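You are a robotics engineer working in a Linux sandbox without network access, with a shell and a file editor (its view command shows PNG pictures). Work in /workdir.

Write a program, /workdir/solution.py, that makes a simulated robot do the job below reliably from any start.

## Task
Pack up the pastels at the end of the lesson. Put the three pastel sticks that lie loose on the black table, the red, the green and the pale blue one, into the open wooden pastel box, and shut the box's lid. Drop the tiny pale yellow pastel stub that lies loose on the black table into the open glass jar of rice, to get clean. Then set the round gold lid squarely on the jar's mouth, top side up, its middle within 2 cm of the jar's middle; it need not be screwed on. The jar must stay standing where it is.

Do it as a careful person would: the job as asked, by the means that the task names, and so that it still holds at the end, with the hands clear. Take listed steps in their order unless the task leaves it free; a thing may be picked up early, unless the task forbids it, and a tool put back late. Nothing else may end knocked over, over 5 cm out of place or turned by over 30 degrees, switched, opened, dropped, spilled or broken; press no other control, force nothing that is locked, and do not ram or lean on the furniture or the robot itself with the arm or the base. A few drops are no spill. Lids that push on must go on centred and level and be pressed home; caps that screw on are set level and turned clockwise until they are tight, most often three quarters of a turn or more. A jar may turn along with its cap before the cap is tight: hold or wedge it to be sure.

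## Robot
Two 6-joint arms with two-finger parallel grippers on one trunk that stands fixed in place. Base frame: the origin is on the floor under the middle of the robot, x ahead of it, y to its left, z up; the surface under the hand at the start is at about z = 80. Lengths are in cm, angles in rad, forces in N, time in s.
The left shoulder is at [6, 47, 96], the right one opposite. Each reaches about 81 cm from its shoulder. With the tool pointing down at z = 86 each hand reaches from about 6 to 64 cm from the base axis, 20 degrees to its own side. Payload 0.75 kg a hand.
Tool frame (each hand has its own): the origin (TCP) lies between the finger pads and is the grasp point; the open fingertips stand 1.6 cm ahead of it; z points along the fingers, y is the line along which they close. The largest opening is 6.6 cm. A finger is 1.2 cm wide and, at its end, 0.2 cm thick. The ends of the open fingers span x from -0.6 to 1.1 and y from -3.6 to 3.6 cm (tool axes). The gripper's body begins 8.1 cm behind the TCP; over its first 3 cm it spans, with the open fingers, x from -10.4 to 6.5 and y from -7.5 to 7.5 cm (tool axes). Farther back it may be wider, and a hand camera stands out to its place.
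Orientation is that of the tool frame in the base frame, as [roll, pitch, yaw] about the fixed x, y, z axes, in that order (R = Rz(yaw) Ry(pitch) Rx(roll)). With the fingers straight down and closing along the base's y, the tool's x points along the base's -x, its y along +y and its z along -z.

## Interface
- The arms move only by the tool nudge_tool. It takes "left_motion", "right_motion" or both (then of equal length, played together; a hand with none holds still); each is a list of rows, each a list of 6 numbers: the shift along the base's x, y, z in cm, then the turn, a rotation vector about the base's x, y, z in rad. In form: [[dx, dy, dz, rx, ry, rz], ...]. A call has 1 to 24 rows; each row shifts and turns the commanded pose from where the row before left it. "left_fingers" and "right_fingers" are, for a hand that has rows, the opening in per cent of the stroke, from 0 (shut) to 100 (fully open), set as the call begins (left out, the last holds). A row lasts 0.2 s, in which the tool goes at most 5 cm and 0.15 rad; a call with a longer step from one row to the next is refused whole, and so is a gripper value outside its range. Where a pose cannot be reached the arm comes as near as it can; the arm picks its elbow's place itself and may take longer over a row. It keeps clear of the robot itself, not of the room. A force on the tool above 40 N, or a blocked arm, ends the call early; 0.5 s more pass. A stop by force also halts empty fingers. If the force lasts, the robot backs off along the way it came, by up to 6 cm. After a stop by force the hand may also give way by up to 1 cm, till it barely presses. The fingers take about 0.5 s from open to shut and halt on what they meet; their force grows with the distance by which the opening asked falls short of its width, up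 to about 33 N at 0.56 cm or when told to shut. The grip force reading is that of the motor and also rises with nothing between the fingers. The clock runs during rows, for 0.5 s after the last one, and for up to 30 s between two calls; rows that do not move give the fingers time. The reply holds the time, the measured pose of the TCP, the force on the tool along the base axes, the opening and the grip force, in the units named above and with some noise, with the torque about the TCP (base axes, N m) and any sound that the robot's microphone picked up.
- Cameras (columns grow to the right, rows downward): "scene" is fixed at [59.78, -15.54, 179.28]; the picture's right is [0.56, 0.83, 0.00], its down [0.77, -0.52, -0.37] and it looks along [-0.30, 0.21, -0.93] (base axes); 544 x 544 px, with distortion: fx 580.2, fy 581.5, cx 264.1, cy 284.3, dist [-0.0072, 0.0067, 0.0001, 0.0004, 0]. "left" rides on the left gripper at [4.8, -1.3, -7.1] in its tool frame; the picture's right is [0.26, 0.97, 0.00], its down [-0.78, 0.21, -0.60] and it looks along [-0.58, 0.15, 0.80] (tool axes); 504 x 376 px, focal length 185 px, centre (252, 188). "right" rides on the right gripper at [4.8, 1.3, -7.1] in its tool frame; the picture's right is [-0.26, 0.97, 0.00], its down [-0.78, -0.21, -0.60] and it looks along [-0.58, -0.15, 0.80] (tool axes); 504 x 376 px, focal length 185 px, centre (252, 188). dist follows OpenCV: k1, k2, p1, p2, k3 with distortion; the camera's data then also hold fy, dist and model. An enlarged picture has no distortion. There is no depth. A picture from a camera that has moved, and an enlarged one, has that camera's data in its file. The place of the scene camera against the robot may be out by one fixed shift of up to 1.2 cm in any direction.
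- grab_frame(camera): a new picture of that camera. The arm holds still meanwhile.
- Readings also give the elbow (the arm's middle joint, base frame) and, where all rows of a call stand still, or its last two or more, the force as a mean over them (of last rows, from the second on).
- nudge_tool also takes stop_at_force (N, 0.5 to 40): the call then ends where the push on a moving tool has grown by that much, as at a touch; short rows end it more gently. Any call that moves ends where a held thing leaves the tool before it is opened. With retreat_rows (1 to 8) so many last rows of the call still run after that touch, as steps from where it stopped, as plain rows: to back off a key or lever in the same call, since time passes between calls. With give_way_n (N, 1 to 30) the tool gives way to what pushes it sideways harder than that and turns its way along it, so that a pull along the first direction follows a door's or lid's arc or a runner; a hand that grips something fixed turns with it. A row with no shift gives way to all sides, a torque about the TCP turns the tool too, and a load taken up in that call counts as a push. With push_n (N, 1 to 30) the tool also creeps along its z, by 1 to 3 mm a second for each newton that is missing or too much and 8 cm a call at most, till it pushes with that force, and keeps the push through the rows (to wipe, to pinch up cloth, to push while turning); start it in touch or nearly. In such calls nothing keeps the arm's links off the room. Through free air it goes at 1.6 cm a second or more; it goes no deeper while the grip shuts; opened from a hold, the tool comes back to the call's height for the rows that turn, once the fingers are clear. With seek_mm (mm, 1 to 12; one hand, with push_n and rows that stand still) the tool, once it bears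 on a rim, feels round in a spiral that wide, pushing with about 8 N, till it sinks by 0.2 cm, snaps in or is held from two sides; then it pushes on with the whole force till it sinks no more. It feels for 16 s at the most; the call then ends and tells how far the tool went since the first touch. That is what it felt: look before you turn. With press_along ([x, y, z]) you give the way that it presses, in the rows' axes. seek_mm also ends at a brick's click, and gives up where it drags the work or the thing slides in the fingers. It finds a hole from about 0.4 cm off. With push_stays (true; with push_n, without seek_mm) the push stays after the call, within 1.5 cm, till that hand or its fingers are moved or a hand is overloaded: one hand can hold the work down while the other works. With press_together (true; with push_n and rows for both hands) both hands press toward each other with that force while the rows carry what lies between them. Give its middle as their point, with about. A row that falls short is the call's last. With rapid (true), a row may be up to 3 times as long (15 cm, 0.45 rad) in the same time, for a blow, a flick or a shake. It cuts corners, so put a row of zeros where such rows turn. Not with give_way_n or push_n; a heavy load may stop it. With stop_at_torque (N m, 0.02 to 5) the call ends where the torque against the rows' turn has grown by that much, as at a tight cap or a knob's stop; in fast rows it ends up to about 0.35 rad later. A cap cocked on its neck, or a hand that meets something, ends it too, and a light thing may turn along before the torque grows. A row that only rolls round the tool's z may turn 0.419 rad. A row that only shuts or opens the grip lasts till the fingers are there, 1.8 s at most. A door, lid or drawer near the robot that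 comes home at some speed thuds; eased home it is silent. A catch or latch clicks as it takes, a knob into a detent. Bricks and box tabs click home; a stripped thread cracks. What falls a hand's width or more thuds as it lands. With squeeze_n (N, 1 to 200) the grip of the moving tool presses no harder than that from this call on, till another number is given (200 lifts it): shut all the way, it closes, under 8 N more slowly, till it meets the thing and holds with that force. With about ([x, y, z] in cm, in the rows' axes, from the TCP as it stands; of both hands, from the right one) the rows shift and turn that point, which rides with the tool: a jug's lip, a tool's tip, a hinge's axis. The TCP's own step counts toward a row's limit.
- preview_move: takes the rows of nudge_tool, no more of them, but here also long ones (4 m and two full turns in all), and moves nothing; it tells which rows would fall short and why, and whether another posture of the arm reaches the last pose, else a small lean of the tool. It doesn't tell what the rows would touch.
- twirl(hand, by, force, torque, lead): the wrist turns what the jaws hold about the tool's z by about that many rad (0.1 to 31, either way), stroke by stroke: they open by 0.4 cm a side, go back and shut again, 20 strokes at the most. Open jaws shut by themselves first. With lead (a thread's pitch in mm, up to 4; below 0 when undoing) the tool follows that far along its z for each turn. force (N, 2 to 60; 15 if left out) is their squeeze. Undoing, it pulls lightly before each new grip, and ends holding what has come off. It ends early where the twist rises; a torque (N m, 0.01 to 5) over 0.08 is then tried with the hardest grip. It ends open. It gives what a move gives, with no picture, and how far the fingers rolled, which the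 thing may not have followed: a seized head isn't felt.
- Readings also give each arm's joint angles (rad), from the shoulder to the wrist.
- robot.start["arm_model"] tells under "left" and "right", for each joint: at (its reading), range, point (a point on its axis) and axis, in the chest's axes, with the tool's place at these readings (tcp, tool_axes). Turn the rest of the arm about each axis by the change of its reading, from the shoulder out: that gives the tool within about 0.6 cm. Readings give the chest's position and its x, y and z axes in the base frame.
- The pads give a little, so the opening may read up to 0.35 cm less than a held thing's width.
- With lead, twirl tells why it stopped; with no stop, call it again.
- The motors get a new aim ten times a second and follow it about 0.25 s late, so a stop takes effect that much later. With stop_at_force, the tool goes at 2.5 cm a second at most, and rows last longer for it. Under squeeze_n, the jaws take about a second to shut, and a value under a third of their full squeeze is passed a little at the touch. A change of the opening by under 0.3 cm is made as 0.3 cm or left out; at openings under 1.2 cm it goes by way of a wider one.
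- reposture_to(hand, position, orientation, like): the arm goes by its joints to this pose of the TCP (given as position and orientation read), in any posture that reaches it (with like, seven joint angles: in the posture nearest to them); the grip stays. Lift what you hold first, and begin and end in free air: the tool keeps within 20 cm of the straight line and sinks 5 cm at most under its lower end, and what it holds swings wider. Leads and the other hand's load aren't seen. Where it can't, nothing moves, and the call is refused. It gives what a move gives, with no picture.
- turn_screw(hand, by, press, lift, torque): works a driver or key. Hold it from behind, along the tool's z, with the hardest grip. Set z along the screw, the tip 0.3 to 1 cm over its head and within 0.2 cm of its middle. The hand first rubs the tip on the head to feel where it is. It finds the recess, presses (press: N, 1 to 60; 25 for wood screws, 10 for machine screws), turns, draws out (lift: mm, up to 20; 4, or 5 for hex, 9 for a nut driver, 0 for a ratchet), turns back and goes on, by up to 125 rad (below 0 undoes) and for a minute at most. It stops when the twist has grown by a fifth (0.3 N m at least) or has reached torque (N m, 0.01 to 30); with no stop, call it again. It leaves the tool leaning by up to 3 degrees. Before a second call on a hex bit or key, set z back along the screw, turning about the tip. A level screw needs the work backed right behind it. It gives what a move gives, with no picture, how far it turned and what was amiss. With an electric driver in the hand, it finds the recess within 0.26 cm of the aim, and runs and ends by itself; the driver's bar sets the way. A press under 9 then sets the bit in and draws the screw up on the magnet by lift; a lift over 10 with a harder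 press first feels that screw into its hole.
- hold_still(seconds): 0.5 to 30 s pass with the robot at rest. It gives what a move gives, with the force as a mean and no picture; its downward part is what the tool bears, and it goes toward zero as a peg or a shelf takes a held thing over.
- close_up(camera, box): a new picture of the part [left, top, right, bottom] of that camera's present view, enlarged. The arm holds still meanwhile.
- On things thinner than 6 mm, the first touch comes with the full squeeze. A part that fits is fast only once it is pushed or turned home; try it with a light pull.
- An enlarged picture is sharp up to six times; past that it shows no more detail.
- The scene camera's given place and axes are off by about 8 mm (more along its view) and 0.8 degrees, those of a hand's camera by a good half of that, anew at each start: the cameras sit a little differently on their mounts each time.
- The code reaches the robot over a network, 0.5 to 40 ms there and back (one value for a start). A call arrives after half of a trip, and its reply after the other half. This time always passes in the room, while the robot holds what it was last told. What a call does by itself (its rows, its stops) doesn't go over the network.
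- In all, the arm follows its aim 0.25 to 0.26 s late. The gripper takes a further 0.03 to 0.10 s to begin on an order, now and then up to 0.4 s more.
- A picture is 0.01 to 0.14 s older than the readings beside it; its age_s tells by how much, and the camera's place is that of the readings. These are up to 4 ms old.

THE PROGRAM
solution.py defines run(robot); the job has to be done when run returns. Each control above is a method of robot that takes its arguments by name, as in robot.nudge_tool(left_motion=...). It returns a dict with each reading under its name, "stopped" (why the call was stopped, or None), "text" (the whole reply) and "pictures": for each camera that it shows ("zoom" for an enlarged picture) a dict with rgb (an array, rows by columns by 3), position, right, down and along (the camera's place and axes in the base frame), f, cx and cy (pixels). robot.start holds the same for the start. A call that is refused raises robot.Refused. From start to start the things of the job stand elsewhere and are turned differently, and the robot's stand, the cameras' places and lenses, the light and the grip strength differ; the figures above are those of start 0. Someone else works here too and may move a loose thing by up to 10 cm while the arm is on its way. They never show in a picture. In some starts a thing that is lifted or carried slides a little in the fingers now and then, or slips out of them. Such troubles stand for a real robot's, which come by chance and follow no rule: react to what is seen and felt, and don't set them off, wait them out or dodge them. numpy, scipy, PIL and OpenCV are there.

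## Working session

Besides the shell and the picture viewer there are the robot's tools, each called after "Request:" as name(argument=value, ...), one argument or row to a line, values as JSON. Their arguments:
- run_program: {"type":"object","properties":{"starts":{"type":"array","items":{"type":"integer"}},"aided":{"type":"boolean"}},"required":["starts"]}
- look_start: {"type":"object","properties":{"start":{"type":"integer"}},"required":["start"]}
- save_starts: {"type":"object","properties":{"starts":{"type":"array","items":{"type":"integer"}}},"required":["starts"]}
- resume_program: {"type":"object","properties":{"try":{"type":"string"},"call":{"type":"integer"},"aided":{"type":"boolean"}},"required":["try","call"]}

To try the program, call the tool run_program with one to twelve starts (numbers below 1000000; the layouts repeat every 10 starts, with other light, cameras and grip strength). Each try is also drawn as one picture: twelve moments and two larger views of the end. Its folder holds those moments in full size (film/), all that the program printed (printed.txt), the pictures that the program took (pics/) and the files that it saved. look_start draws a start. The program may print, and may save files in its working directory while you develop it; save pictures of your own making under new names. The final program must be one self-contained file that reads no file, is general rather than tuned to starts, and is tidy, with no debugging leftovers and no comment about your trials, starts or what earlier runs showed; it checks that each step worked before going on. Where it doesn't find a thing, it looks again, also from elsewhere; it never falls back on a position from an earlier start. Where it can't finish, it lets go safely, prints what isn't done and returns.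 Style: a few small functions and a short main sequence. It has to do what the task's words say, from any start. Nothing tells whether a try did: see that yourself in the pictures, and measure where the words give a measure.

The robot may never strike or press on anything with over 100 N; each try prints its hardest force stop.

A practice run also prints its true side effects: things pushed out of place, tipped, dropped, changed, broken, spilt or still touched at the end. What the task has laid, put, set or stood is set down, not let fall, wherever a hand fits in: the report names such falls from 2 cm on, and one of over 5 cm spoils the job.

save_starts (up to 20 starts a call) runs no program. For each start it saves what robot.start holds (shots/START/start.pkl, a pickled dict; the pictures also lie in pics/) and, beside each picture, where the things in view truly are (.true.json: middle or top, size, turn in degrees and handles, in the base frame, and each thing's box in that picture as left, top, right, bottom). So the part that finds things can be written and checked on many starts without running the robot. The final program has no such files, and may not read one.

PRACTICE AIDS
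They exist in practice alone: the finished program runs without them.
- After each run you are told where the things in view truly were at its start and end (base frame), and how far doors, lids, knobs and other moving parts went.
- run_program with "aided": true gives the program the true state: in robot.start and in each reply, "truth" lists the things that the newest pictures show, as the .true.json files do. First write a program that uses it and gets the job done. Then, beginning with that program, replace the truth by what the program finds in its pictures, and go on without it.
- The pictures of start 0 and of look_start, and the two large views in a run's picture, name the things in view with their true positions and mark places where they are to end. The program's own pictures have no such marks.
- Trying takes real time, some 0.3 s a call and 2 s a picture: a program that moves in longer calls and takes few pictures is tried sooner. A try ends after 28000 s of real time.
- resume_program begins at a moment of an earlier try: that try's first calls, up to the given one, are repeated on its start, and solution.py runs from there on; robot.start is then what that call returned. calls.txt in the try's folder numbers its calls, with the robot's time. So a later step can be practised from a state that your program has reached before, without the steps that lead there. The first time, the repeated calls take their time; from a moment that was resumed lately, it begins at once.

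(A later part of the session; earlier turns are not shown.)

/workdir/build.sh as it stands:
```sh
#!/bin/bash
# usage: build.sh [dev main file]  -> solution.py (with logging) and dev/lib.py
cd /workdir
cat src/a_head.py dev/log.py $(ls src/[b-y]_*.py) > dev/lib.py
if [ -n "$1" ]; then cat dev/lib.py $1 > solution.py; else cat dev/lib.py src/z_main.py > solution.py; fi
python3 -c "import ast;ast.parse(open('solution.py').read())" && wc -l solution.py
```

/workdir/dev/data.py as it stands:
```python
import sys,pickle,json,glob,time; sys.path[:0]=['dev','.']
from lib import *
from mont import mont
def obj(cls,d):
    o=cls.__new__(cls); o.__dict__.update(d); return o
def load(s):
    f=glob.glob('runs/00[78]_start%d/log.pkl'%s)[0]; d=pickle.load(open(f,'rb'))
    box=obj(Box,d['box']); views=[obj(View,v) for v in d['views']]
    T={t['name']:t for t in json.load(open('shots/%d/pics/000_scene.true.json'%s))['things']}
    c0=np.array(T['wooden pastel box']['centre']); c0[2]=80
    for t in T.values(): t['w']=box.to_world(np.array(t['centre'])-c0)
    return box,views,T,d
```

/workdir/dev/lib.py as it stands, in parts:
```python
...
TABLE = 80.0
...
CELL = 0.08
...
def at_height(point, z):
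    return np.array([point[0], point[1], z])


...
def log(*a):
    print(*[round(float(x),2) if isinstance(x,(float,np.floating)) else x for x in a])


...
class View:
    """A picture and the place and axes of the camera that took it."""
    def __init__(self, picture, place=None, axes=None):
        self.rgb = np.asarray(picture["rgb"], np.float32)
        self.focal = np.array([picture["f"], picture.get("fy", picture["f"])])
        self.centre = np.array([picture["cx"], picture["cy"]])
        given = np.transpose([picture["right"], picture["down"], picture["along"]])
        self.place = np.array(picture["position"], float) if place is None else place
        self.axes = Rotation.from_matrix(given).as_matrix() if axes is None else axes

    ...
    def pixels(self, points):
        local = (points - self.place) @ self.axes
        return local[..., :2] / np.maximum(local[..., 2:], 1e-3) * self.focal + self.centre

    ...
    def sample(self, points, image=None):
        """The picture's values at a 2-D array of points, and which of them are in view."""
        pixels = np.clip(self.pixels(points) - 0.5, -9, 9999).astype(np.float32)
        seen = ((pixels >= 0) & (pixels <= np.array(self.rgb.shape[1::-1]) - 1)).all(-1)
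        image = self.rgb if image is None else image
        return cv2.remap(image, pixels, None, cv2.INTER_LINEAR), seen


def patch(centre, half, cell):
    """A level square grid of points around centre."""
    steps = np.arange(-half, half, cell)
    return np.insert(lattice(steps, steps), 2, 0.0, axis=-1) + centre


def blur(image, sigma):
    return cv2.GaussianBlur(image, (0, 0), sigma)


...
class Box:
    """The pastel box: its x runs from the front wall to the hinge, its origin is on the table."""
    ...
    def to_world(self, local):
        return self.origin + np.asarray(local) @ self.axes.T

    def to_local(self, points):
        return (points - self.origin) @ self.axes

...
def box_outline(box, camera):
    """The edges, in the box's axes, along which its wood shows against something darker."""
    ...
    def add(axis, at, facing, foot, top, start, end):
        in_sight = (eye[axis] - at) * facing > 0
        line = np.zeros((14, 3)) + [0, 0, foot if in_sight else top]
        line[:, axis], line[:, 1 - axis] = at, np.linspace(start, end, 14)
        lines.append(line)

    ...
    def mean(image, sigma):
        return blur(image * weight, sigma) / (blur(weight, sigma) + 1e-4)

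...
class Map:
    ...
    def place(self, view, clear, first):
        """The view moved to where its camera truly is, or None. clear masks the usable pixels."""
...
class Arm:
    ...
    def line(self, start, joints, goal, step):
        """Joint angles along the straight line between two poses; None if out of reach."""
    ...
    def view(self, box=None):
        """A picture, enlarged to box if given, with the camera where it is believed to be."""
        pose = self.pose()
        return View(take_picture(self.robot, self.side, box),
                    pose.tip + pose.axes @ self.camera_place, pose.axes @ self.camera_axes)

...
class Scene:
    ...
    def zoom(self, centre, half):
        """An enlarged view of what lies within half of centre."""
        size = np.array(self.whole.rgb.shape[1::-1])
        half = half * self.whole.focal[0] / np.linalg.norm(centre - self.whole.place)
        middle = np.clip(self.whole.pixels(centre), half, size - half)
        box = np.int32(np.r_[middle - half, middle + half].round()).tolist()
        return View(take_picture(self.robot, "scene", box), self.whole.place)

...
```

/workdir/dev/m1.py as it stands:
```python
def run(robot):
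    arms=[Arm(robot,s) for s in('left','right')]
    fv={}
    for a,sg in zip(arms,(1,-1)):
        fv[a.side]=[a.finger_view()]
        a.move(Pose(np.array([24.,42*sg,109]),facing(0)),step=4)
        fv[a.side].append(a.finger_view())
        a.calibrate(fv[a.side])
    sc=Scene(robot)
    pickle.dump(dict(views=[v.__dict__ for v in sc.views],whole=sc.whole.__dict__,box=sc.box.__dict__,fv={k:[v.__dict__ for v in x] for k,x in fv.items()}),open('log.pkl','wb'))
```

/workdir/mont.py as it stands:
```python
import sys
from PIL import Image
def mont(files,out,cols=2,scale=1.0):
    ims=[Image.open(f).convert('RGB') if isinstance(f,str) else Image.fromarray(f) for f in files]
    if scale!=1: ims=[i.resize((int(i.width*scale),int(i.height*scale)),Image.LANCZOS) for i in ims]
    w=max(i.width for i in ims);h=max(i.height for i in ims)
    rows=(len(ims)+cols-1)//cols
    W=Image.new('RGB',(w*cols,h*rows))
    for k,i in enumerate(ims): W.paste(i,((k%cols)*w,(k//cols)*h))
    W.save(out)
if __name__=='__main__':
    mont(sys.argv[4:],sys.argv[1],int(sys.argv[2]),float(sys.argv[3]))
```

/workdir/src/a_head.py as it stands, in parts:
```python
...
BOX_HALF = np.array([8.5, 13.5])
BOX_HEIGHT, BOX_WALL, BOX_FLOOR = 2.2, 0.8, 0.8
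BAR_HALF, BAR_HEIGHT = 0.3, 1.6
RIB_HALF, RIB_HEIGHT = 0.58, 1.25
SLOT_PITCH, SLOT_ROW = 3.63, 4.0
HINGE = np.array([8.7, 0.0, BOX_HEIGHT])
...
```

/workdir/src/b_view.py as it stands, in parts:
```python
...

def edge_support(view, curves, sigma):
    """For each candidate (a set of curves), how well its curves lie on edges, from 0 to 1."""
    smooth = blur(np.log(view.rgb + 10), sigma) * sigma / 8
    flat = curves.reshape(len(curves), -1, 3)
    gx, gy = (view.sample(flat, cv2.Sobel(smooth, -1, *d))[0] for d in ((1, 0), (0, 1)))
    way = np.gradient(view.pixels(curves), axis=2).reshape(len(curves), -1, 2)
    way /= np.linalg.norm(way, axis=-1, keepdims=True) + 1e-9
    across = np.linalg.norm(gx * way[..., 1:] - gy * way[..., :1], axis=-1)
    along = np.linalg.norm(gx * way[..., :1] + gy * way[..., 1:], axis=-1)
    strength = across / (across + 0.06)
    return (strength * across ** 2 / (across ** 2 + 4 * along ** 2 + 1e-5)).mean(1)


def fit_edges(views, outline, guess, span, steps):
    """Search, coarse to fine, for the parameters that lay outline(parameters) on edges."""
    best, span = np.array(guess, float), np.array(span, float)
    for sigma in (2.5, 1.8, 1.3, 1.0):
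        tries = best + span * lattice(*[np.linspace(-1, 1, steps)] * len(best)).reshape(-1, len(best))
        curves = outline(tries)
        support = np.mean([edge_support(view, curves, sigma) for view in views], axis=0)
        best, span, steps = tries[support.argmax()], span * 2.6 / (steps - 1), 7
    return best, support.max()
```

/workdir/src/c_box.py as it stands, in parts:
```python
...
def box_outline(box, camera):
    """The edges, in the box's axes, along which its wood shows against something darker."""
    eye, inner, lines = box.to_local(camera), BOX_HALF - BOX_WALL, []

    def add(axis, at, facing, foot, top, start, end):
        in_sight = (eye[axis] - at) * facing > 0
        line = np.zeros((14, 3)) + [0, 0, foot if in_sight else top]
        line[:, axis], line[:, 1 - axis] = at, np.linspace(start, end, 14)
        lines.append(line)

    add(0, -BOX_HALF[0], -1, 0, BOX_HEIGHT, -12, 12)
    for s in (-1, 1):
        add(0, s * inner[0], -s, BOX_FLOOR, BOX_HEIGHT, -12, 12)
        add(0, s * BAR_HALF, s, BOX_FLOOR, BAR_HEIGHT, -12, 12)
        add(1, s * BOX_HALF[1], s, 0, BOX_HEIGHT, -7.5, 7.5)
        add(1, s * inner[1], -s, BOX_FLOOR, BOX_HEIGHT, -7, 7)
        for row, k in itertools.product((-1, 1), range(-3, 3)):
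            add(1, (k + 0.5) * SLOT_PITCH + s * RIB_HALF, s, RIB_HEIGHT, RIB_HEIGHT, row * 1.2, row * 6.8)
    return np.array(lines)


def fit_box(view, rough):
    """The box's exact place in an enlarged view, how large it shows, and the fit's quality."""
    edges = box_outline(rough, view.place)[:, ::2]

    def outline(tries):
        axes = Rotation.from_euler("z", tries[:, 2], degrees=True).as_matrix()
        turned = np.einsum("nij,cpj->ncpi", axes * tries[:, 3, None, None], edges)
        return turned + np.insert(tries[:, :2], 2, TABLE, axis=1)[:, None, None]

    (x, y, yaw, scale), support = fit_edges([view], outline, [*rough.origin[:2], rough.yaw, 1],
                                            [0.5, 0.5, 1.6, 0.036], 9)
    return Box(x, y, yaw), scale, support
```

View /workdir/pics/a.png

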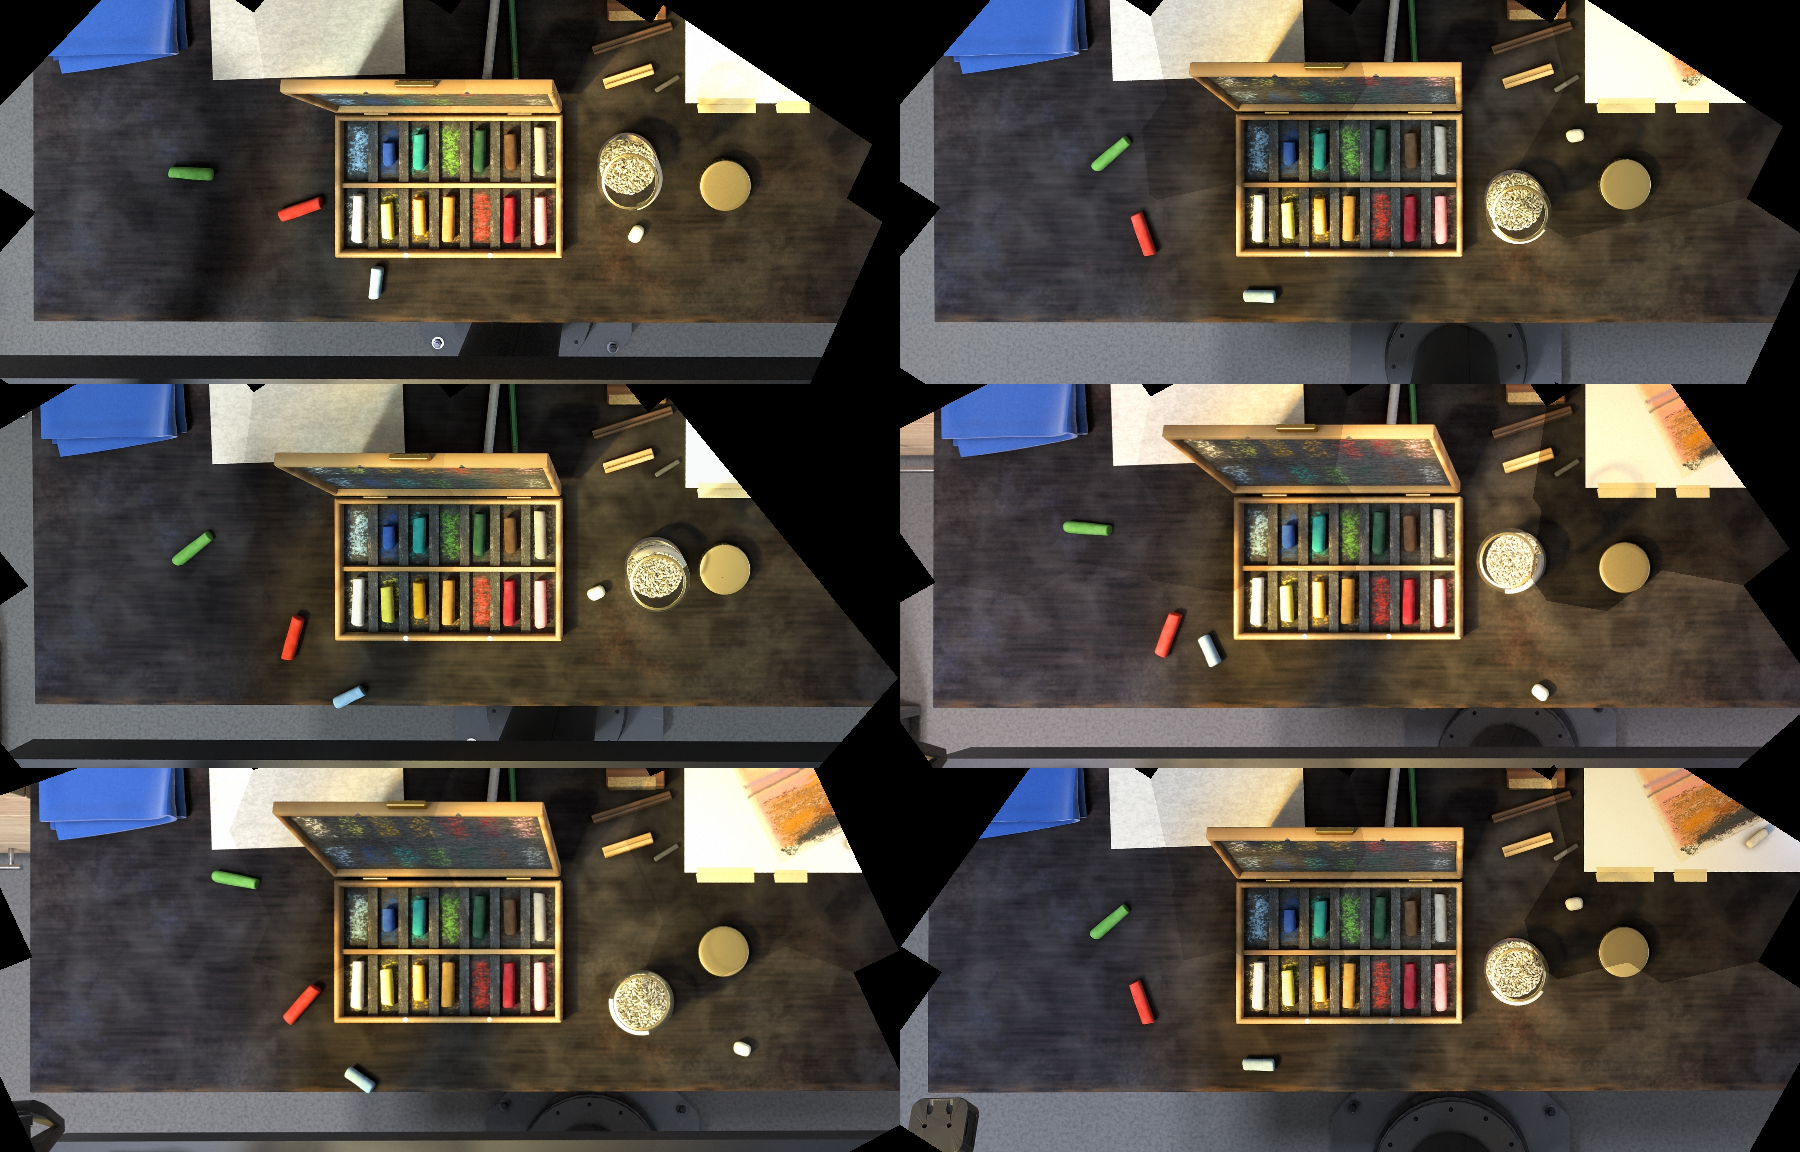

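```bash
cd /workdir && cat > src/g_find.py <<'E'
# ---------------------------------------------------------------- finding things

Find = namedtuple("Find", "centre yaw doubt")


def disc(radius):
    return cv2.getStructuringElement(cv2.MORPH_ELLIPSE, (2 * int(radius / CELL) + 1,) * 2)


def bright_spots(view, ground, usable):
    """Centre, heading, length, width and colour of small things that are brighter than the table."""
    rgb, seen = view.sample(ground)
    level = blur(np.log(rgb.max(2) + 10), 1)
    contrast = cv2.morphologyEx(level, cv2.MORPH_TOPHAT, disc(1.3))
    hidden = cv2.dilate(np.uint8(~(seen & usable)), disc(0.15)) > 0
    for threshold in (0.4, 0.6, 0.85, 1.1):
        mask = cv2.morphologyEx(np.uint8(contrast > threshold), cv2.MORPH_OPEN, disc(0.35))
        count, labels, stats, _ = cv2.connectedComponentsWithStats(mask)
        for i in range(1, count):
            if 1.2 < stats[i, cv2.CC_STAT_AREA] * CELL ** 2 < 12 and not hidden[labels == i].any():
                points, colours = ground[labels == i], rgb[labels == i]
                variances, ways = np.linalg.eigh(np.cov(points[:, :2].T))
                width, length = np.sqrt(12 * variances)
                yaw = np.degrees(np.arctan2(ways[1, 1], ways[0, 1]))
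                fill = len(points) * CELL ** 2 / (length * width)
                yield points.mean(0), yaw, length, width, fill, np.log(colours.mean(0) + 10), threshold


E
./build.sh dev/m1.py; python3 - <<'E'
import sys; sys.path.insert(0,'dev')
from data import *
names=['scarlet pastel','leaf green pastel','sky blue pastel','butter pastel stub']
R={n:[] for n in names}; other=[]
t=time.time()
for s in range(13):
    box,views,T,d=load(s)
    for v in views:
        g=patch(v.points(np.array([272.,272]),TABLE+.68),24,CELL)
        l=box.to_local(g); us=(abs(l[...,0])>8.5)|(abs(l[...,1])>13.5)
        for c,yaw,L,W,fill,col,th in bright_spots(v,g,us):
            for n in names:
                if n in T and np.linalg.norm((T[n]['w']-c)[:2])<1.2:
                    R[n].append([th,*(c-T[n]['w'])[:2],(yaw-T[n]['yaw']-box.yaw+90)%180-90,L,W,fill,col[0]-col[1],col[2]-col[1]]); break
            else: other.append([s,th,*box.to_local(c)[:2],L,W,fill,col[0]-col[1],col[2]-col[1]])
print(time.time()-t)
for n in names:
    a=np.array(R[n]); print(n)
    for th in (0.4,0.6,0.85,1.1):
        b=a[a[:,0]==th][:,1:]; print(th,len(b),b.min(0),b.max(0))
o=np.array(other); print(len(o)); o=o[(o[:,5]>.9)&(o[:,5]<1.9)&(o[:,4]<6.2)&(o[:,6]>.9)]
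print(len(o)); 
seen=set()
for r in o:
    k=(round(r[2]/3),round(r[3]/3))
    if k not in seen: seen.add(k); print(r)
E
```

```text
660 solution.py
9.60674262046814
scarlet pastel
0.4 26 [-0.54 -0.21 -1.71  5.24  1.46  0.99  0.79 -0.43] [ 0.13  0.03  1.34  5.5   1.64  1.02  1.1  -0.13]
0.6 26 [-0.56 -0.21 -1.74  5.02  1.3   1.    0.77 -0.44] [ 0.1   0.03  0.86  5.41  1.56  1.02  1.1  -0.13]
0.85 29 [-0.61 -0.21 -0.88  4.86  1.14  1.    0.75 -0.44] [ 0.1   0.08  0.83  5.28  1.5   1.02  1.11 -0.14]
1.1 29 [-0.64 -0.2  -2.23  2.48  0.86  0.99  0.72 -0.45] [ 0.5   0.12  0.77  5.19  1.39  1.03  1.12 -0.14]
leaf green pastel
0.4 28 [-0.58 -0.28 -1.09  5.13  1.31  1.   -0.46 -0.77] [ 0.04  0.01  0.6   5.47  1.45  1.02 -0.34 -0.57]
0.6 28 [-0.59 -0.31 -1.28  5.04  1.17  1.   -0.46 -0.77] [ 0.03  0.1   0.7   5.27  1.37  1.02 -0.34 -0.57]
0.85 28 [-0.59 -0.29 -1.25  4.9   1.01  1.   -0.46 -0.77] [ 0.02  0.11  0.56  5.16  1.3   1.03 -0.35 -0.57]
1.1 26 [-0.63 -1.08 -1.13  2.93  0.79  0.9  -0.47 -0.79] [ 0.1   0.15  2.05  5.07  1.2   1.03 -0.34 -0.57]
sky blue pastel
0.4 17 [-0.55 -0.09 -4.37  3.69  1.37  0.98 -0.26 -0.11] [ 0.15  0.04  1.97  3.89  1.52  1.02 -0.01  0.12]
0.6 18 [-0.53 -0.08 -2.97  3.58  1.17  0.97 -0.26 -0.12] [ 0.15  0.13  1.56  3.81  1.45  1.02 -0.01  0.12]
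0.85 18 [-0.52 -0.08 -4.33  3.42  0.91  0.99 -0.27 -0.12] [ 0.19  0.18  0.26  3.7   1.37  1.03 -0.01  0.12]
1.1 18 [-0.33 -0.45 -5.95  2.47  0.73  0.97 -0.27 -0.14] [ 0.34  0.28  0.97  3.69  1.3   1.03 -0.01  0.13]
butter pastel stub
0.4 26 [-0.54  0.08 -7.97  1.96  1.44  1.03 -0.   -0.3 ] [ 0.12  0.47  4.9   2.12  1.6   1.04  0.08 -0.03]
0.6 26 [-0.54  0.07 -7.94  1.85  1.36  1.03 -0.   -0.29] [ 0.12  0.47  4.93  2.05  1.54  1.04  0.08 -0.03]
0.85 26 [ -0.57   0.09 -11.09   1.66   1.21   1.03  -0.01  -0.29] [ 0.11  0.47  5.08  1.96  1.49  1.04  0.07 -0.02]
1.1 18 [ -0.58   0.11 -10.35   1.46   0.97   1.03  -0.01  -0.3 ] [ 0.2   0.48 20.94  1.85  1.42  1.04  0.08 -0.  ]
419
255
[  0.     0.6    4.89 -36.52   1.54   1.04   1.02   0.14  -0.31]
[  0.     0.85 -24.13 -25.61   1.69   1.01   0.99   0.05  -0.11]
[  0.     0.4  -20.25 -19.54   1.23   0.96   1.02  -0.05   0.08]
[ 0.    0.6  -5.27 50.64  1.48  1.11  0.99 -0.02  0.02]
[  0.     1.1   13.54 -23.36   1.79   1.18   1.01   0.15  -0.58]
[  0.     0.4   12.89 -21.43   6.17   1.36   1.01   0.12  -0.55]
[  0.     0.4   14.17 -19.59   2.81   1.35   0.99   0.19  -0.34]
[ 0.    0.6  11.24  5.93  1.31  0.92  1.02  0.12 -0.49]
[ 0.    0.6  11.61 -2.8   2.13  1.22  1.04  0.2  -0.58]
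[  0.     1.1   26.6  -11.78   2.34   1.18   0.98  -0.1   -0.61]
[ 0.    0.4  12.06 50.63  1.52  1.15  0.99 -0.02  0.01]
[ 0.    1.1  13.55 14.23  1.56  1.04  1.    0.01 -0.13]
[  1.     0.4  -20.04 -11.77   2.51   1.45   0.94  -0.06   0.1 ]
[  1.     1.1  -23.97  28.13   2.44   1.28   0.97  -0.05   0.06]
[  1.     1.1   13.38 -22.9    2.73   1.25   1.01   0.24  -0.63]
[ 1.    0.4  13.28 -9.13  1.43  1.19  1.    0.1  -0.42]
[ 1.    0.4  10.4  12.03  1.45  0.91  1.01 -0.2   0.12]
[ 1.    0.6  13.21  8.75  3.25  1.34  1.01  0.12 -0.42]
[  2.     0.4  -24.96 -19.59   2.66   1.52   0.93  -0.05   0.1 ]
[  2.     1.1  -28.86  -6.79   1.71   1.08   0.99   0.05  -0.13]
[  2.     0.6  -28.83  18.42   1.98   1.24   0.98   0.02  -0.02]
[  2.     0.4   18.59 -25.26   2.61   0.97   1.01   0.29  -0.36]
[ 2.    1.1  13.57 -3.95  1.44  0.99  1.02  0.2  -0.51]
[  3.     0.4  -20.18 -26.08   2.13   1.43   1.    -0.03   0.11]
[  3.     0.4  -17.14  19.07   1.85   1.1    0.95   0.01   0.05]
[  3.     0.4  -11.62  53.52   1.57   1.09   1.     0.     0.04]
[  3.     0.6  -23.81  50.26   1.22   1.01   1.01  -0.02   0.09]
[ 3.    0.85 -5.52 18.01  1.53  1.05  1.03  0.72 -0.19]
[  3.     0.4   -9.01 -20.21   2.39   1.84   0.93   0.11  -0.34]
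[  3.     0.4   -4.69 -21.25   1.47   0.93   1.01   0.13  -0.28]
[ 3.    0.85 13.3   1.93  1.52  1.12  1.03  0.2  -0.41]
[  3.     0.85  13.95 -28.71   1.14   1.07   1.01  -0.01   0.01]
[  3.     1.1   20.2  -22.05   1.38   1.06   1.     0.17  -0.4 ]
[ 3.    0.4  14.95 18.98  1.38  1.06  1.01  0.04 -0.08]
[ 3.    0.6  -0.85 50.58  1.19  1.04  1.   -0.01  0.06]
[ 3.    0.85 12.77 16.76  1.26  1.07  1.03  0.15 -0.29]
[  4.     0.4    1.61 -25.73   1.6    1.08   0.97   0.05  -0.29]
[  4.     0.85 -26.71 -48.32   3.27   1.4    0.97  -0.07   0.09]
[  4.     0.6  -24.79 -30.92   3.9    1.49   0.94  -0.01   0.  ]
[  4.     0.4  -20.47  11.82   1.51   1.36   0.99  -0.09   0.1 ]
[  4.     0.4    3.64 -22.51   1.55   0.98   1.02   0.1   -0.32]
[  4.     0.4   13.65 -19.36   2.84   1.43   1.01   0.17  -0.31]
[ 4.    0.6  11.11 -6.69  4.09  0.96  0.93  0.19 -0.52]
[ 4.    0.85 11.2  13.18  2.01  1.65  0.96  0.24 -0.48]
[  4.     0.85 -17.83  42.11   3.33   1.25   0.95  -0.04   0.03]
[  5.     0.4  -19.78 -19.07   3.29   1.57   0.96  -0.06   0.08]
[  5.     0.6  -23.76 -22.67   1.24   1.01   1.01   0.03  -0.14]
[ 5.    0.4  -9.75 55.32  1.25  1.08  1.03 -0.02 -0.01]
[  5.     0.6  -19.36 -19.77   1.54   1.23   1.    -0.06   0.07]
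[  5.     1.1   10.23 -29.62   4.26   1.61   0.94   0.    -0.1 ]
[ 5.    0.4  10.03 15.74  3.18  0.97  1.02  0.22 -0.35]
[  6.     0.4  -25.56 -10.07   2.14   1.05   1.02  -0.01   0.07]
[  6.     0.85 -28.93  -9.94   2.62   1.47   0.96   0.08  -0.11]
[  6.     0.4  -25.45   3.5    2.63   1.03   1.02  -0.02   0.08]
[ 6.    1.1   1.93 17.35  1.59  0.9   1.03 -0.36 -0.72]
[  6.     0.6    0.94 -26.09   3.64   0.99   0.92   0.12  -0.41]
[  6.     0.85  20.33 -24.39   1.62   1.     1.01   0.26  -0.53]
[  6.     0.6   15.19 -11.14   1.4    1.13   1.01   0.24  -0.53]
[ 6.    0.85 15.02  2.99  5.01  1.34  0.98  0.29 -0.55]
[  7.     0.4  -24.99  -5.99   1.95   1.74   0.99  -0.04   0.04]
[  7.     0.6  -28.79 -17.69   2.02   1.24   0.97   0.03  -0.09]
[  7.     0.4  -25.38   7.13   2.38   1.27   1.    -0.04   0.05]
[ 7.    0.85  0.47 19.83  1.21  1.18  1.02  0.11 -0.19]
[  7.     1.1  -28.85   8.34   1.86   1.11   0.98   0.05  -0.16]
[  7.     0.4    1.81 -18.76   2.75   1.1    0.96   0.03  -0.22]
[ 7.    0.6  14.42  6.69  3.09  1.23  1.    0.03 -0.28]
[  7.     1.1   12.85 -28.46   1.42   1.04   1.     0.    -0.01]
[ 7.    0.85 14.24 10.81  1.48  0.96  1.    0.04 -0.31]
[  7.     1.1  -28.99  26.43   1.49   0.91   1.02  -0.03   0.04]
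[  8.     0.4  -23.46 -46.18   1.43   1.07   1.     0.02   0.09]
[  8.     0.85 -23.45   0.12   1.55   1.02   1.     0.11  -0.24]
[ 8.    0.6   6.7  33.36  1.34  1.03  0.99  0.08  0.06]
[ 8.    0.6  16.26  0.76  5.99  1.6   1.    0.2  -0.46]
[ 8.    0.85 20.39 -5.22  5.87  1.18  1.03  0.05 -0.02]
[ 8.    0.4  13.22 19.76  2.19  1.49  0.97  0.16 -0.24]
[  9.     0.4  -20.84  49.28   2.48   1.88   0.97   0.03  -0.06]
[  9.     0.4  -17.39  49.51   1.91   0.97   1.01   0.     0.03]
[  9.     0.6  -23.43  24.53   2.6    1.37   0.97   0.01  -0.  ]
[  9.     1.1  -21.18  49.53   1.56   1.1    1.01   0.     0.03]
[  9.     0.85  -4.17 -21.12   2.76   1.22   0.97   0.04  -0.26]
[ 9.    0.85 17.05 -0.65  5.31  1.35  0.93  0.23 -0.51]
[ 9.    0.6   2.85 51.06  2.    1.08  0.98  0.    0.03]
[ 10.     0.4    4.37 -31.5    1.81   1.47   0.96   0.16  -0.33]
[10.    0.6  14.31 -7.51  1.44  1.35  1.03  0.26 -0.63]
[10.    0.6  14.21  9.08  1.46  1.    1.02  0.23 -0.58]
[ 11.     0.85 -23.52  21.38   4.28   1.41   0.94   0.07  -0.1 ]
[ 11.     1.1    8.9  -40.32   2.15   0.91   0.95   0.08  -0.43]
[ 11.     0.6   17.48 -11.42   1.66   0.97   0.94   0.26  -0.59]
[ 12.     0.4  -28.46 -32.33   2.03   1.24   0.97  -0.02   0.09]
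[ 12.     0.4  -19.36  -7.46   1.21   1.03   1.03  -0.01   0.06]
[ 12.     0.4  -28.77  33.8    6.05   1.48   1.01  -0.05   0.13]
[ 12.     0.6  -17.45  45.53   1.43   1.02   1.    -0.03   0.07]
[ 12.     0.4   -0.71 -20.69   1.5    1.04   0.95   0.07  -0.25]
[ 12.     1.1   26.24 -13.92   1.53   1.06   1.    -0.07  -0.56]
[12.    1.1  14.03 -4.64  1.6   1.07  1.04  0.3  -0.58]
```

```bash
cd /workdir && cat > dev/t3.py <<'E'
from data import *
names=['scarlet pastel','leaf green pastel','sky blue pastel','butter pastel stub']
for s in range(13):
    box,views,T,d=load(s); A=[];B=[]
    for v in views:
        g=patch(v.points(np.array([272.,272]),TABLE+.68),24,CELL)
        l=box.to_local(g); us=(abs(l[...,0])>8.5)|(abs(l[...,1])>13.5)
        for c,yaw,L,W,fill,col,th in bright_spots(v,g,us):
            for n in names:
                if th==.4 and n in T and np.linalg.norm((T[n]['w']-c)[:2])<1.2:
                    A.append(box.to_local(T[n]['w']));B.append(box.to_local(c))
    A=np.array(A)@[1,1j,0];B=np.array(B)@[1,1j,0]
    k,o=np.linalg.lstsq(np.c_[A,A*0+1],B,rcond=None)[0]
    print(s,'cam',box.to_local(v.place),'scale %.4f rot %.2f off %.2f %.2f res %.2f'%(abs(k),np.degrees(np.angle(k)),o.real,o.imag,abs(k*A+o-B).max()),'dz %.2f'%(v.place[2]-json.load(open('shots/%d/pics/000_scene.json'%s))['position'][2]))
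E
python3 dev/t3.py
```

```text
0 cam [ 21.25 -18.01  99.84] scale 0.9932 rot -0.14 off -0.06 -0.01 res 0.06 dz 0.56
1 cam [ 14.59  -8.24 101.48] scale 0.9948 rot -0.03 off -0.07 0.02 res 0.07 dz 0.00
2 cam [ 11.64 -13.03 100.07] scale 0.9940 rot 0.10 off -0.03 -0.02 res 0.06 dz -0.83
3 cam [ 13.07 -28.93 102.49] scale 0.9960 rot 0.00 off -0.01 0.05 res 0.06 dz -1.25
4 cam [19.99 10.32 98.3 ] scale 0.9964 rot -0.06 off -0.57 0.01 res 0.07 dz 0.07
5 cam [ 13.97 -20.67  98.46] scale 0.9931 rot -0.16 off -0.02 -0.00 res 0.06 dz -0.89
6 cam [  5.5    3.84 100.12] scale 0.9951 rot -0.17 off -0.04 -0.07 res 0.07 dz -1.95
7 cam [  8.89   3.04 101.01] scale 0.9911 rot 0.04 off -0.06 0.11 res 0.11 dz -0.30
8 cam [  0.56 -28.54 100.84] scale 0.9948 rot -0.02 off -0.07 0.04 res 0.07 dz -0.98
9 cam [ -4.29 -25.12 103.1 ] scale 0.9939 rot 0.10 off -0.00 0.15 res 0.02 dz -2.18
10 cam [ 10.15 -17.43 102.84] scale 0.9933 rot -0.00 off -0.06 -0.01 res 0.09 dz 0.93
11 cam [ -4.72 -20.04 102.37] scale 0.9943 rot 0.09 off -0.06 0.04 res 0.07 dz -1.00
12 cam [  9.66 -14.49 136.9 ] scale 0.9954 rot 0.09 off -0.05 0.11 res 0.06 dz -1.23
```

```bash
cd /workdir && cat > dev/t4.py <<'E'
from data import *
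from PIL import Image
ims=[]
for s in (4,0,9):
    box,views,T,d=load(s)
    f=sorted(glob.glob('runs/00[78]_start%d/pics/*zoom.json'%s))[4]
    z=json.load(open(f)); z['rgb']=np.array(Image.open(f[:-4]+'png').convert('RGB')); v=View(z,views[0].place)
    im=cv2.resize(z['rgb'],None,fx=1.6,fy=1.6,interpolation=cv2.INTER_CUBIC)
    for c in box.to_world(box_outline(box,v.place)):
        for p in v.pixels(c)[::2]: cv2.circle(im,tuple(np.int32(p*1.6*16-8)),12,(0,255,255),-1,cv2.LINE_AA,4)
    ims.append(im)
mont(ims[:2],'pics/a.png',2,1)
E
python3 dev/t4.py
```

```text
(no output)
```

View /workdir/pics/a.png

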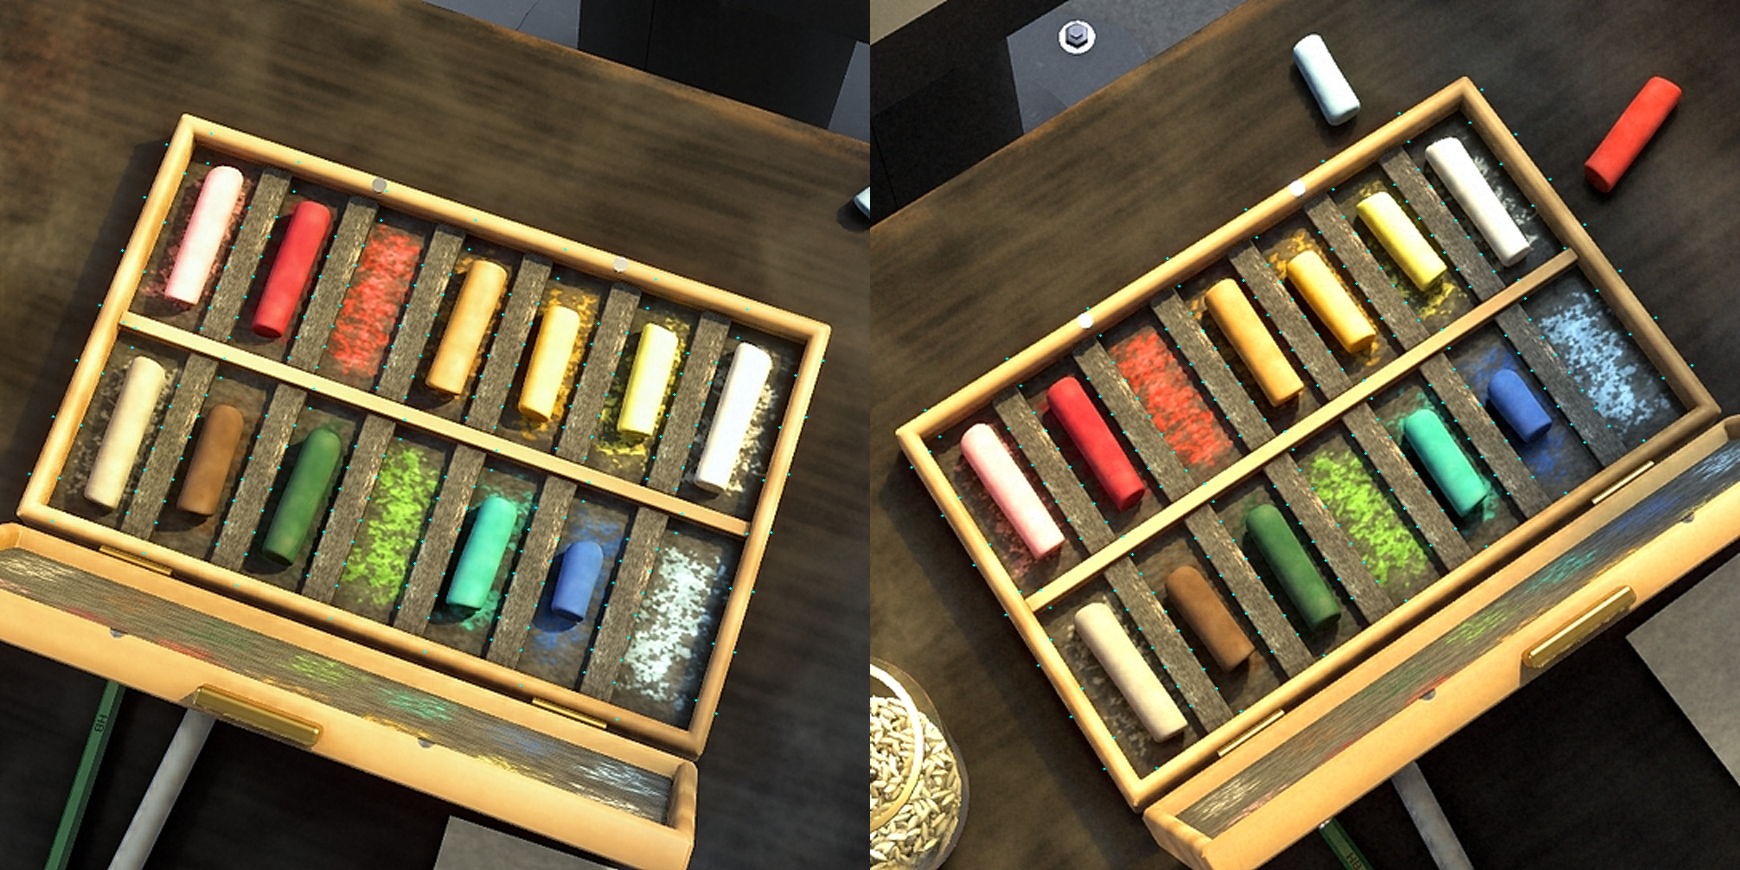

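```bash
cd /workdir && cat > dev/t5.py <<'E'
from data import *
from PIL import Image
names=['scarlet pastel','leaf green pastel','sky blue pastel','butter pastel stub']
rows=[]; Z={}
for s in range(13):
    box,views,T,d=load(s); A=[];B=[]
    for v in views:
        g=patch(v.points(np.array([272.,272]),TABLE+.68),24,CELL)
        l=box.to_local(g); us=(abs(l[...,0])>8.5)|(abs(l[...,1])>13.5)
        for c,yaw,L,W,fill,col,th in bright_spots(v,g,us):
            for n in names:
                if th==.4 and n in T and np.linalg.norm((T[n]['w']-c)[:2])<1.2:
                    A.append(box.to_local(T[n]['w']));B.append(box.to_local(c))
    A=np.array(A)@[1,1j,0];B=np.array(B)@[1,1j,0]
    k,o=np.linalg.lstsq(np.c_[A,A*0+1],B,rcond=None)[0]
    f=sorted(glob.glob('runs/00[78]_start%d/pics/*zoom.json'%s))[4]
    z=json.load(open(f)); z['rgb']=np.array(Image.open(f[:-4]+'png').convert('RGB'))
    place=views[0].place; org=box.to_world([o.real,o.imag,0])
    tb=Box(*(place+(org-place)/abs(k))[:2],box.yaw+np.degrees(np.angle(k))); place=at_height(place,80+(place[2]-80)/abs(k))
    v=View(z,place); Z[s]=(v.__dict__,tb.__dict__)
    lines=box_outline(tb,place); out=[]
    lg=blur(np.log(v.rgb[...,0]+10),.7); offs=np.arange(-.3,.31,.02)
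    for ln in lines:
        ax=0 if np.ptp(ln[:,0])<1e-6 else 1
        P=ln[None]+offs[:,None,None]*np.eye(3)[ax]
        pr=np.gradient(v.sample(tb.to_world(P),lg)[0].mean(1)); i=abs(pr).argmax()
        out.append((offs[i],pr[i]*10,ln[0,2]))
    out=np.array(out); 
    main=[0,1,2,3,4,17,18,19,20]
    print(s,tb.to_local(place)[:2].round(0),' '.join('%5.2f/%+.0f/%.1f'%(out[i,0],np.sign(out[i,1]),out[i,2]) for i in main),'rib-',out[5:17,0].mean().round(2),np.polyfit(lines[5:17,0,1],out[5:17,0],1)[0].round(4),np.sign(out[5:17,1]).mean().round(1),'rib+',out[21:,0].mean().round(2),np.polyfit(lines[21:,0,1],out[21:,0],1)[0].round(4),np.sign(out[21:,1]).mean().round(1))
print('front out, front in, bar-, right out, right in, back in, bar+, left out, left in')
pickle.dump(Z,open('dev/zbox.pkl','wb'))
E
python3 dev/t5.py
```

```text
0 [ 22. -18.]  0.08/+1/2.2 -0.06/-1/0.8  0.04/+1/1.6 -0.04/+1/0.0 -0.12/-1/2.2  0.16/+1/2.2 -0.14/-1/0.8 -0.02/-1/2.2  0.10/+1/0.8 rib- 0.02 0.0093 1.0 rib+ 0.04 0.0066 -0.8
1 [15. -8.]  0.08/+1/2.2 -0.04/-1/0.8  0.02/+1/1.6 -0.02/+1/2.2 -0.08/-1/0.8  0.12/+1/2.2 -0.06/-1/0.8 -0.04/-1/2.2  0.04/+1/0.8 rib- -0.01 0.0072 1.0 rib+ 0.03 0.0037 -0.8
2 [ 12. -13.]  0.04/+1/2.2 -0.06/-1/0.8  0.02/+1/1.6  0.00/+1/2.2 -0.08/-1/2.2  0.10/+1/2.2 -0.08/-1/0.8 -0.04/-1/2.2  0.06/+1/0.8 rib- 0.03 0.0057 1.0 rib+ 0.03 0.0056 -0.8
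3 [ 13. -29.]  0.06/+1/2.2 -0.08/-1/0.8  0.00/+1/1.6 -0.02/+1/0.0 -0.14/-1/2.2  0.08/+1/2.2 -0.12/-1/0.8 -0.16/-1/2.2  0.00/+1/0.8 rib- -0.03 0.0056 1.0 rib+ -0.0 0.0103 -0.7
4 [21. 10.]  0.10/+1/2.2 -0.04/-1/0.8  0.06/+1/1.6  0.04/+1/2.2 -0.08/-1/0.8  0.16/+1/2.2 -0.14/-1/0.8  0.00/-1/2.2  0.08/+1/0.8 rib- 0.0 0.0072 1.0 rib+ 0.01 0.0076 -1.0
5 [ 14. -21.]  0.06/+1/2.2 -0.06/-1/0.8  0.00/+1/1.6 -0.02/+1/0.0 -0.12/-1/2.2  0.10/+1/2.2 -0.14/-1/0.8 -0.04/-1/2.2  0.08/+1/0.8 rib- 0.01 0.0087 1.0 rib+ 0.03 0.0089 -0.7
6 [6. 4.]  0.04/+1/2.2 -0.04/-1/0.8  0.02/+1/1.6  0.08/+1/2.2 -0.02/-1/0.8  0.10/+1/0.8  0.00/-1/0.8  0.06/-1/2.2  0.10/+1/0.8 rib- 0.09 0.0072 1.0 rib+ 0.08 0.0062 -1.0
7 [9. 3.]  0.06/+1/2.2 -0.06/-1/0.8  0.06/+1/1.6 -0.12/+1/2.2 -0.20/-1/0.8  0.18/+1/2.2  0.02/-1/0.8 -0.08/-1/2.2  0.00/+1/0.8 rib- -0.11 0.0112 1.0 rib+ -0.1 0.0093 -1.0
8 [  1. -29.]  0.04/+1/2.2 -0.02/-1/0.8  0.02/+1/1.6 -0.06/+1/0.0 -0.16/-1/2.2  0.14/+1/0.8  0.06/-1/0.8 -0.10/-1/2.2  0.02/+1/0.8 rib- -0.06 0.0068 0.8 rib+ 0.02 0.0114 -0.7
9 [ -4. -25.] -0.02/+1/2.2 -0.08/-1/0.8 -0.02/+1/0.8 -0.16/+1/0.0 -0.26/-1/2.2  0.06/+1/0.8  0.00/-1/1.6 -0.18/-1/2.2 -0.04/+1/0.8 rib- -0.14 0.0087 1.0 rib+ -0.08 0.0135 -0.7
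10 [ 10. -18.]  0.04/+1/2.2 -0.04/-1/0.8  0.04/+1/1.6 -0.06/+1/0.0 -0.10/-1/2.2  0.14/+1/2.2  0.00/-1/0.8  0.00/-1/2.2  0.08/+1/0.8 rib- -0.02 0.0016 0.8 rib+ 0.06 0.007 -0.8
11 [ -5. -20.]  0.02/+1/2.2 -0.06/-1/0.8  0.02/+1/0.8 -0.06/+1/0.0 -0.12/-1/2.2  0.10/+1/0.8  0.04/-1/1.6 -0.08/-1/2.2  0.04/+1/0.8 rib- -0.03 0.0076 1.0 rib+ 0.01 0.0055 -0.8
12 [ 10. -15.]  0.08/+1/2.2 -0.04/-1/0.8  0.04/+1/1.6 -0.10/+1/0.0 -0.20/-1/2.2  0.12/+1/2.2 -0.02/-1/0.8 -0.16/-1/2.2 -0.02/+1/0.8 rib- -0.09 0.0061 1.0 rib+ -0.1 0.0083 -1.0
front out, front in, bar-, right out, right in, back in, bar+, left out, left in
```

```bash
cd /workdir && python3 - <<'E'
s=open('src/a_head.py').read()
s=s.replace("BOX_HEIGHT, BOX_WALL, BOX_FLOOR = 2.2, 0.8, 0.8","BOX_HEIGHT, BOX_WALL, BOX_FLOOR = 2.2, 0.7, 0.8").replace("BAR_HALF, BAR_HEIGHT = 0.3, 1.6","BAR_HALF, BAR_HEIGHT = 0.27, 1.6").replace("RIB_HALF, RIB_HEIGHT = 0.58","RIB_HALF, RIB_HEIGHT = 0.6").replace("3.63, 4.0","3.657, 4.0")
open('src/a_head.py','w').write(s)
s=open('src/b_view.py').read()
s=s.replace('''def edge_support(view, curves, sigma):
    """For each candidate (a set of curves), how well its curves lie on edges, from 0 to 1."""''','''def edge_support(view, curves, sigma, signed):
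    """For each candidate (a set of curves), how well its curves lie on edges, from 0 to 1.

    If signed, only edges count that are brighter to the left of the curve.
    """''')
s=s.replace('''    across = np.linalg.norm(gx * way[..., 1:] - gy * way[..., :1], axis=-1)
''','''    across = gx * way[..., 1:] - gy * way[..., :1]
    across = np.linalg.norm(np.maximum(across, 0) if signed else across, axis=-1)
''')
s=s.replace("def fit_edges(views, outline, guess, span, steps):","def fit_edges(views, outline, guess, span, steps, signed=False):").replace("edge_support(view, curves, sigma) for","edge_support(view, curves, sigma, signed) for")
open('src/b_view.py','w').write(s)
s=open('src/c_box.py').read()
s=s.replace("        lines.append(line)","        lines.append(line[::2][::int(facing * (-1) ** axis * np.sign(end - start))])")
s=s.replace("line = np.zeros((14, 3))","line = np.zeros((7, 3))").replace("np.linspace(start, end, 14)","np.linspace(start, end, 7)").replace("line[::2][::","line[::")
s=s.replace("box_outline(rough, view.place)[:, ::2]","box_outline(rough, view.place)")
s=s.replace("[0.5, 0.5, 1.6, 0.036], 9)","[0.7, 0.7, 1.6, 0.036], 9, signed=True)")
s=s.replace("along which its wood shows against something darker","that have its bright wood to their left")
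open('src/c_box.py','w').write(s)
E
./build.sh dev/m1.py; python3 - <<'E'
import sys; sys.path.insert(0,'dev')
from data import *
Z=pickle.load(open('dev/zbox.pkl','rb')); rng=np.random.default_rng(0)
for s,(v,tb) in Z.items():
    v=obj(View,v); tb=obj(Box,tb); o=[]
    for k in range(3):
        t=time.time()
        b,sc,su=fit_box(v,Box(*(tb.origin[:2]+rng.uniform(-.6,.6,2)),tb.yaw+rng.uniform(-1,1)))
        o.append('%s %.2f %.4f %.2f'%((b.origin-tb.origin)[:2],b.yaw-tb.yaw,sc,su))
    print(s,' | '.join(o),round(time.time()-t,2))
E
```

```text
664 solution.py
0 [0.08 0.01] 0.12 1.0010 0.81 | [0.08 0.01] 0.12 1.0010 0.81 | [0.08 0.01] 0.11 1.0010 0.81 0.99
1 [ 0.04 -0.01] 0.03 0.9993 0.81 | [ 0.05 -0.02] 0.05 1.0000 0.81 | [ 0.05 -0.01] 0.08 0.9993 0.81 0.89
2 [0.02 0.02] -0.00 0.9990 0.81 | [0.01 0.01] 0.00 0.9983 0.81 | [0.01 0.02] -0.01 0.9990 0.81 0.89
3 [-0.01 -0.06] 0.07 0.9968 0.82 | [-0.01 -0.05] 0.07 0.9968 0.82 | [-0.02 -0.06] 0.06 0.9968 0.82 0.95
4 [ 0.03 -0.01] -0.01 0.9983 0.81 | [ 0.03 -0.01] -0.02 0.9983 0.81 | [ 0.02 -0.02] 0.01 0.9983 0.81 0.96
5 [ 0.01 -0.01] 0.28 1.0000 0.81 | [ 0.01 -0.01] 0.27 1.0000 0.81 | [ 0.   -0.01] 0.24 1.0000 0.81 0.87
6 [0.01 0.07] 0.16 0.9993 0.77 | [0.01 0.07] 0.16 0.9993 0.77 | [0.02 0.07] 0.20 0.9993 0.77 0.94
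7 [ 0.02 -0.11] -0.09 1.0029 0.78 | [ 0.02 -0.11] -0.09 1.0029 0.78 | [ 0.02 -0.11] -0.09 1.0029 0.78 0.94
8 [ 0.01 -0.04] 0.09 0.9990 0.82 | [ 0.01 -0.05] 0.06 0.9990 0.82 | [ 0.01 -0.05] 0.07 0.9990 0.82 0.88
9 [-0.05 -0.15] -0.04 1.0007 0.82 | [-0.05 -0.14] -0.02 1.0007 0.82 | [-0.05 -0.16] -0.04 1.0007 0.82 0.9
10 [ 0.05 -0.01] 0.06 1.0017 0.83 | [ 0.04 -0.  ] 0.04 1.0017 0.83 | [ 0.04 -0.  ] 0.01 1.0017 0.83 0.94
11 [-0.02 -0.04] -0.00 1.0000 0.83 | [-0.03 -0.04] 0.01 0.9993 0.83 | [-0.03 -0.04] -0.01 1.0000 0.83 0.91
12 [ 0.02 -0.1 ] -0.09 0.9993 0.81 | [ 0.01 -0.11] -0.07 0.9990 0.81 | [ 0.01 -0.1 ] -0.08 0.9990 0.80 1.04
```

```bash
cd /workdir && python3 - <<'E'
import sys; sys.path.insert(0,'dev')
from data import *
ims=[]
for s in (0,1,3,4,6,7,8,11):
    box,views,T,d=load(s); c=T['rice jar']['w']
    v=min(views,key=lambda v:abs(v.pixels(c)-272).max()); p=v.pixels(c)
    k=2.4; M=np.array([[k,0,220-k*p[0]],[0,k,220-k*p[1]]])
    im=np.uint8(np.clip(cv2.warpAffine(v.rgb,M,(440,440),flags=cv2.INTER_CUBIC),0,255))
    a=np.linspace(0,2*np.pi,13)
    for r,z,col in ((2.85,92.8,(255,0,0)),(3.6,80,(0,255,0)),(3.3,84,(0,255,255))):
        for q in v.pixels(np.c_[c[0]+r*np.cos(a),c[1]+r*np.sin(a),z+0*a]): cv2.circle(im,tuple(np.int32((q-.5)@M[:,:2].T+M[:,2])),2,col,-1)
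    ims.append(im)
mont(ims,'pics/a.png',4,1)
E
```

```text
(no output)
```

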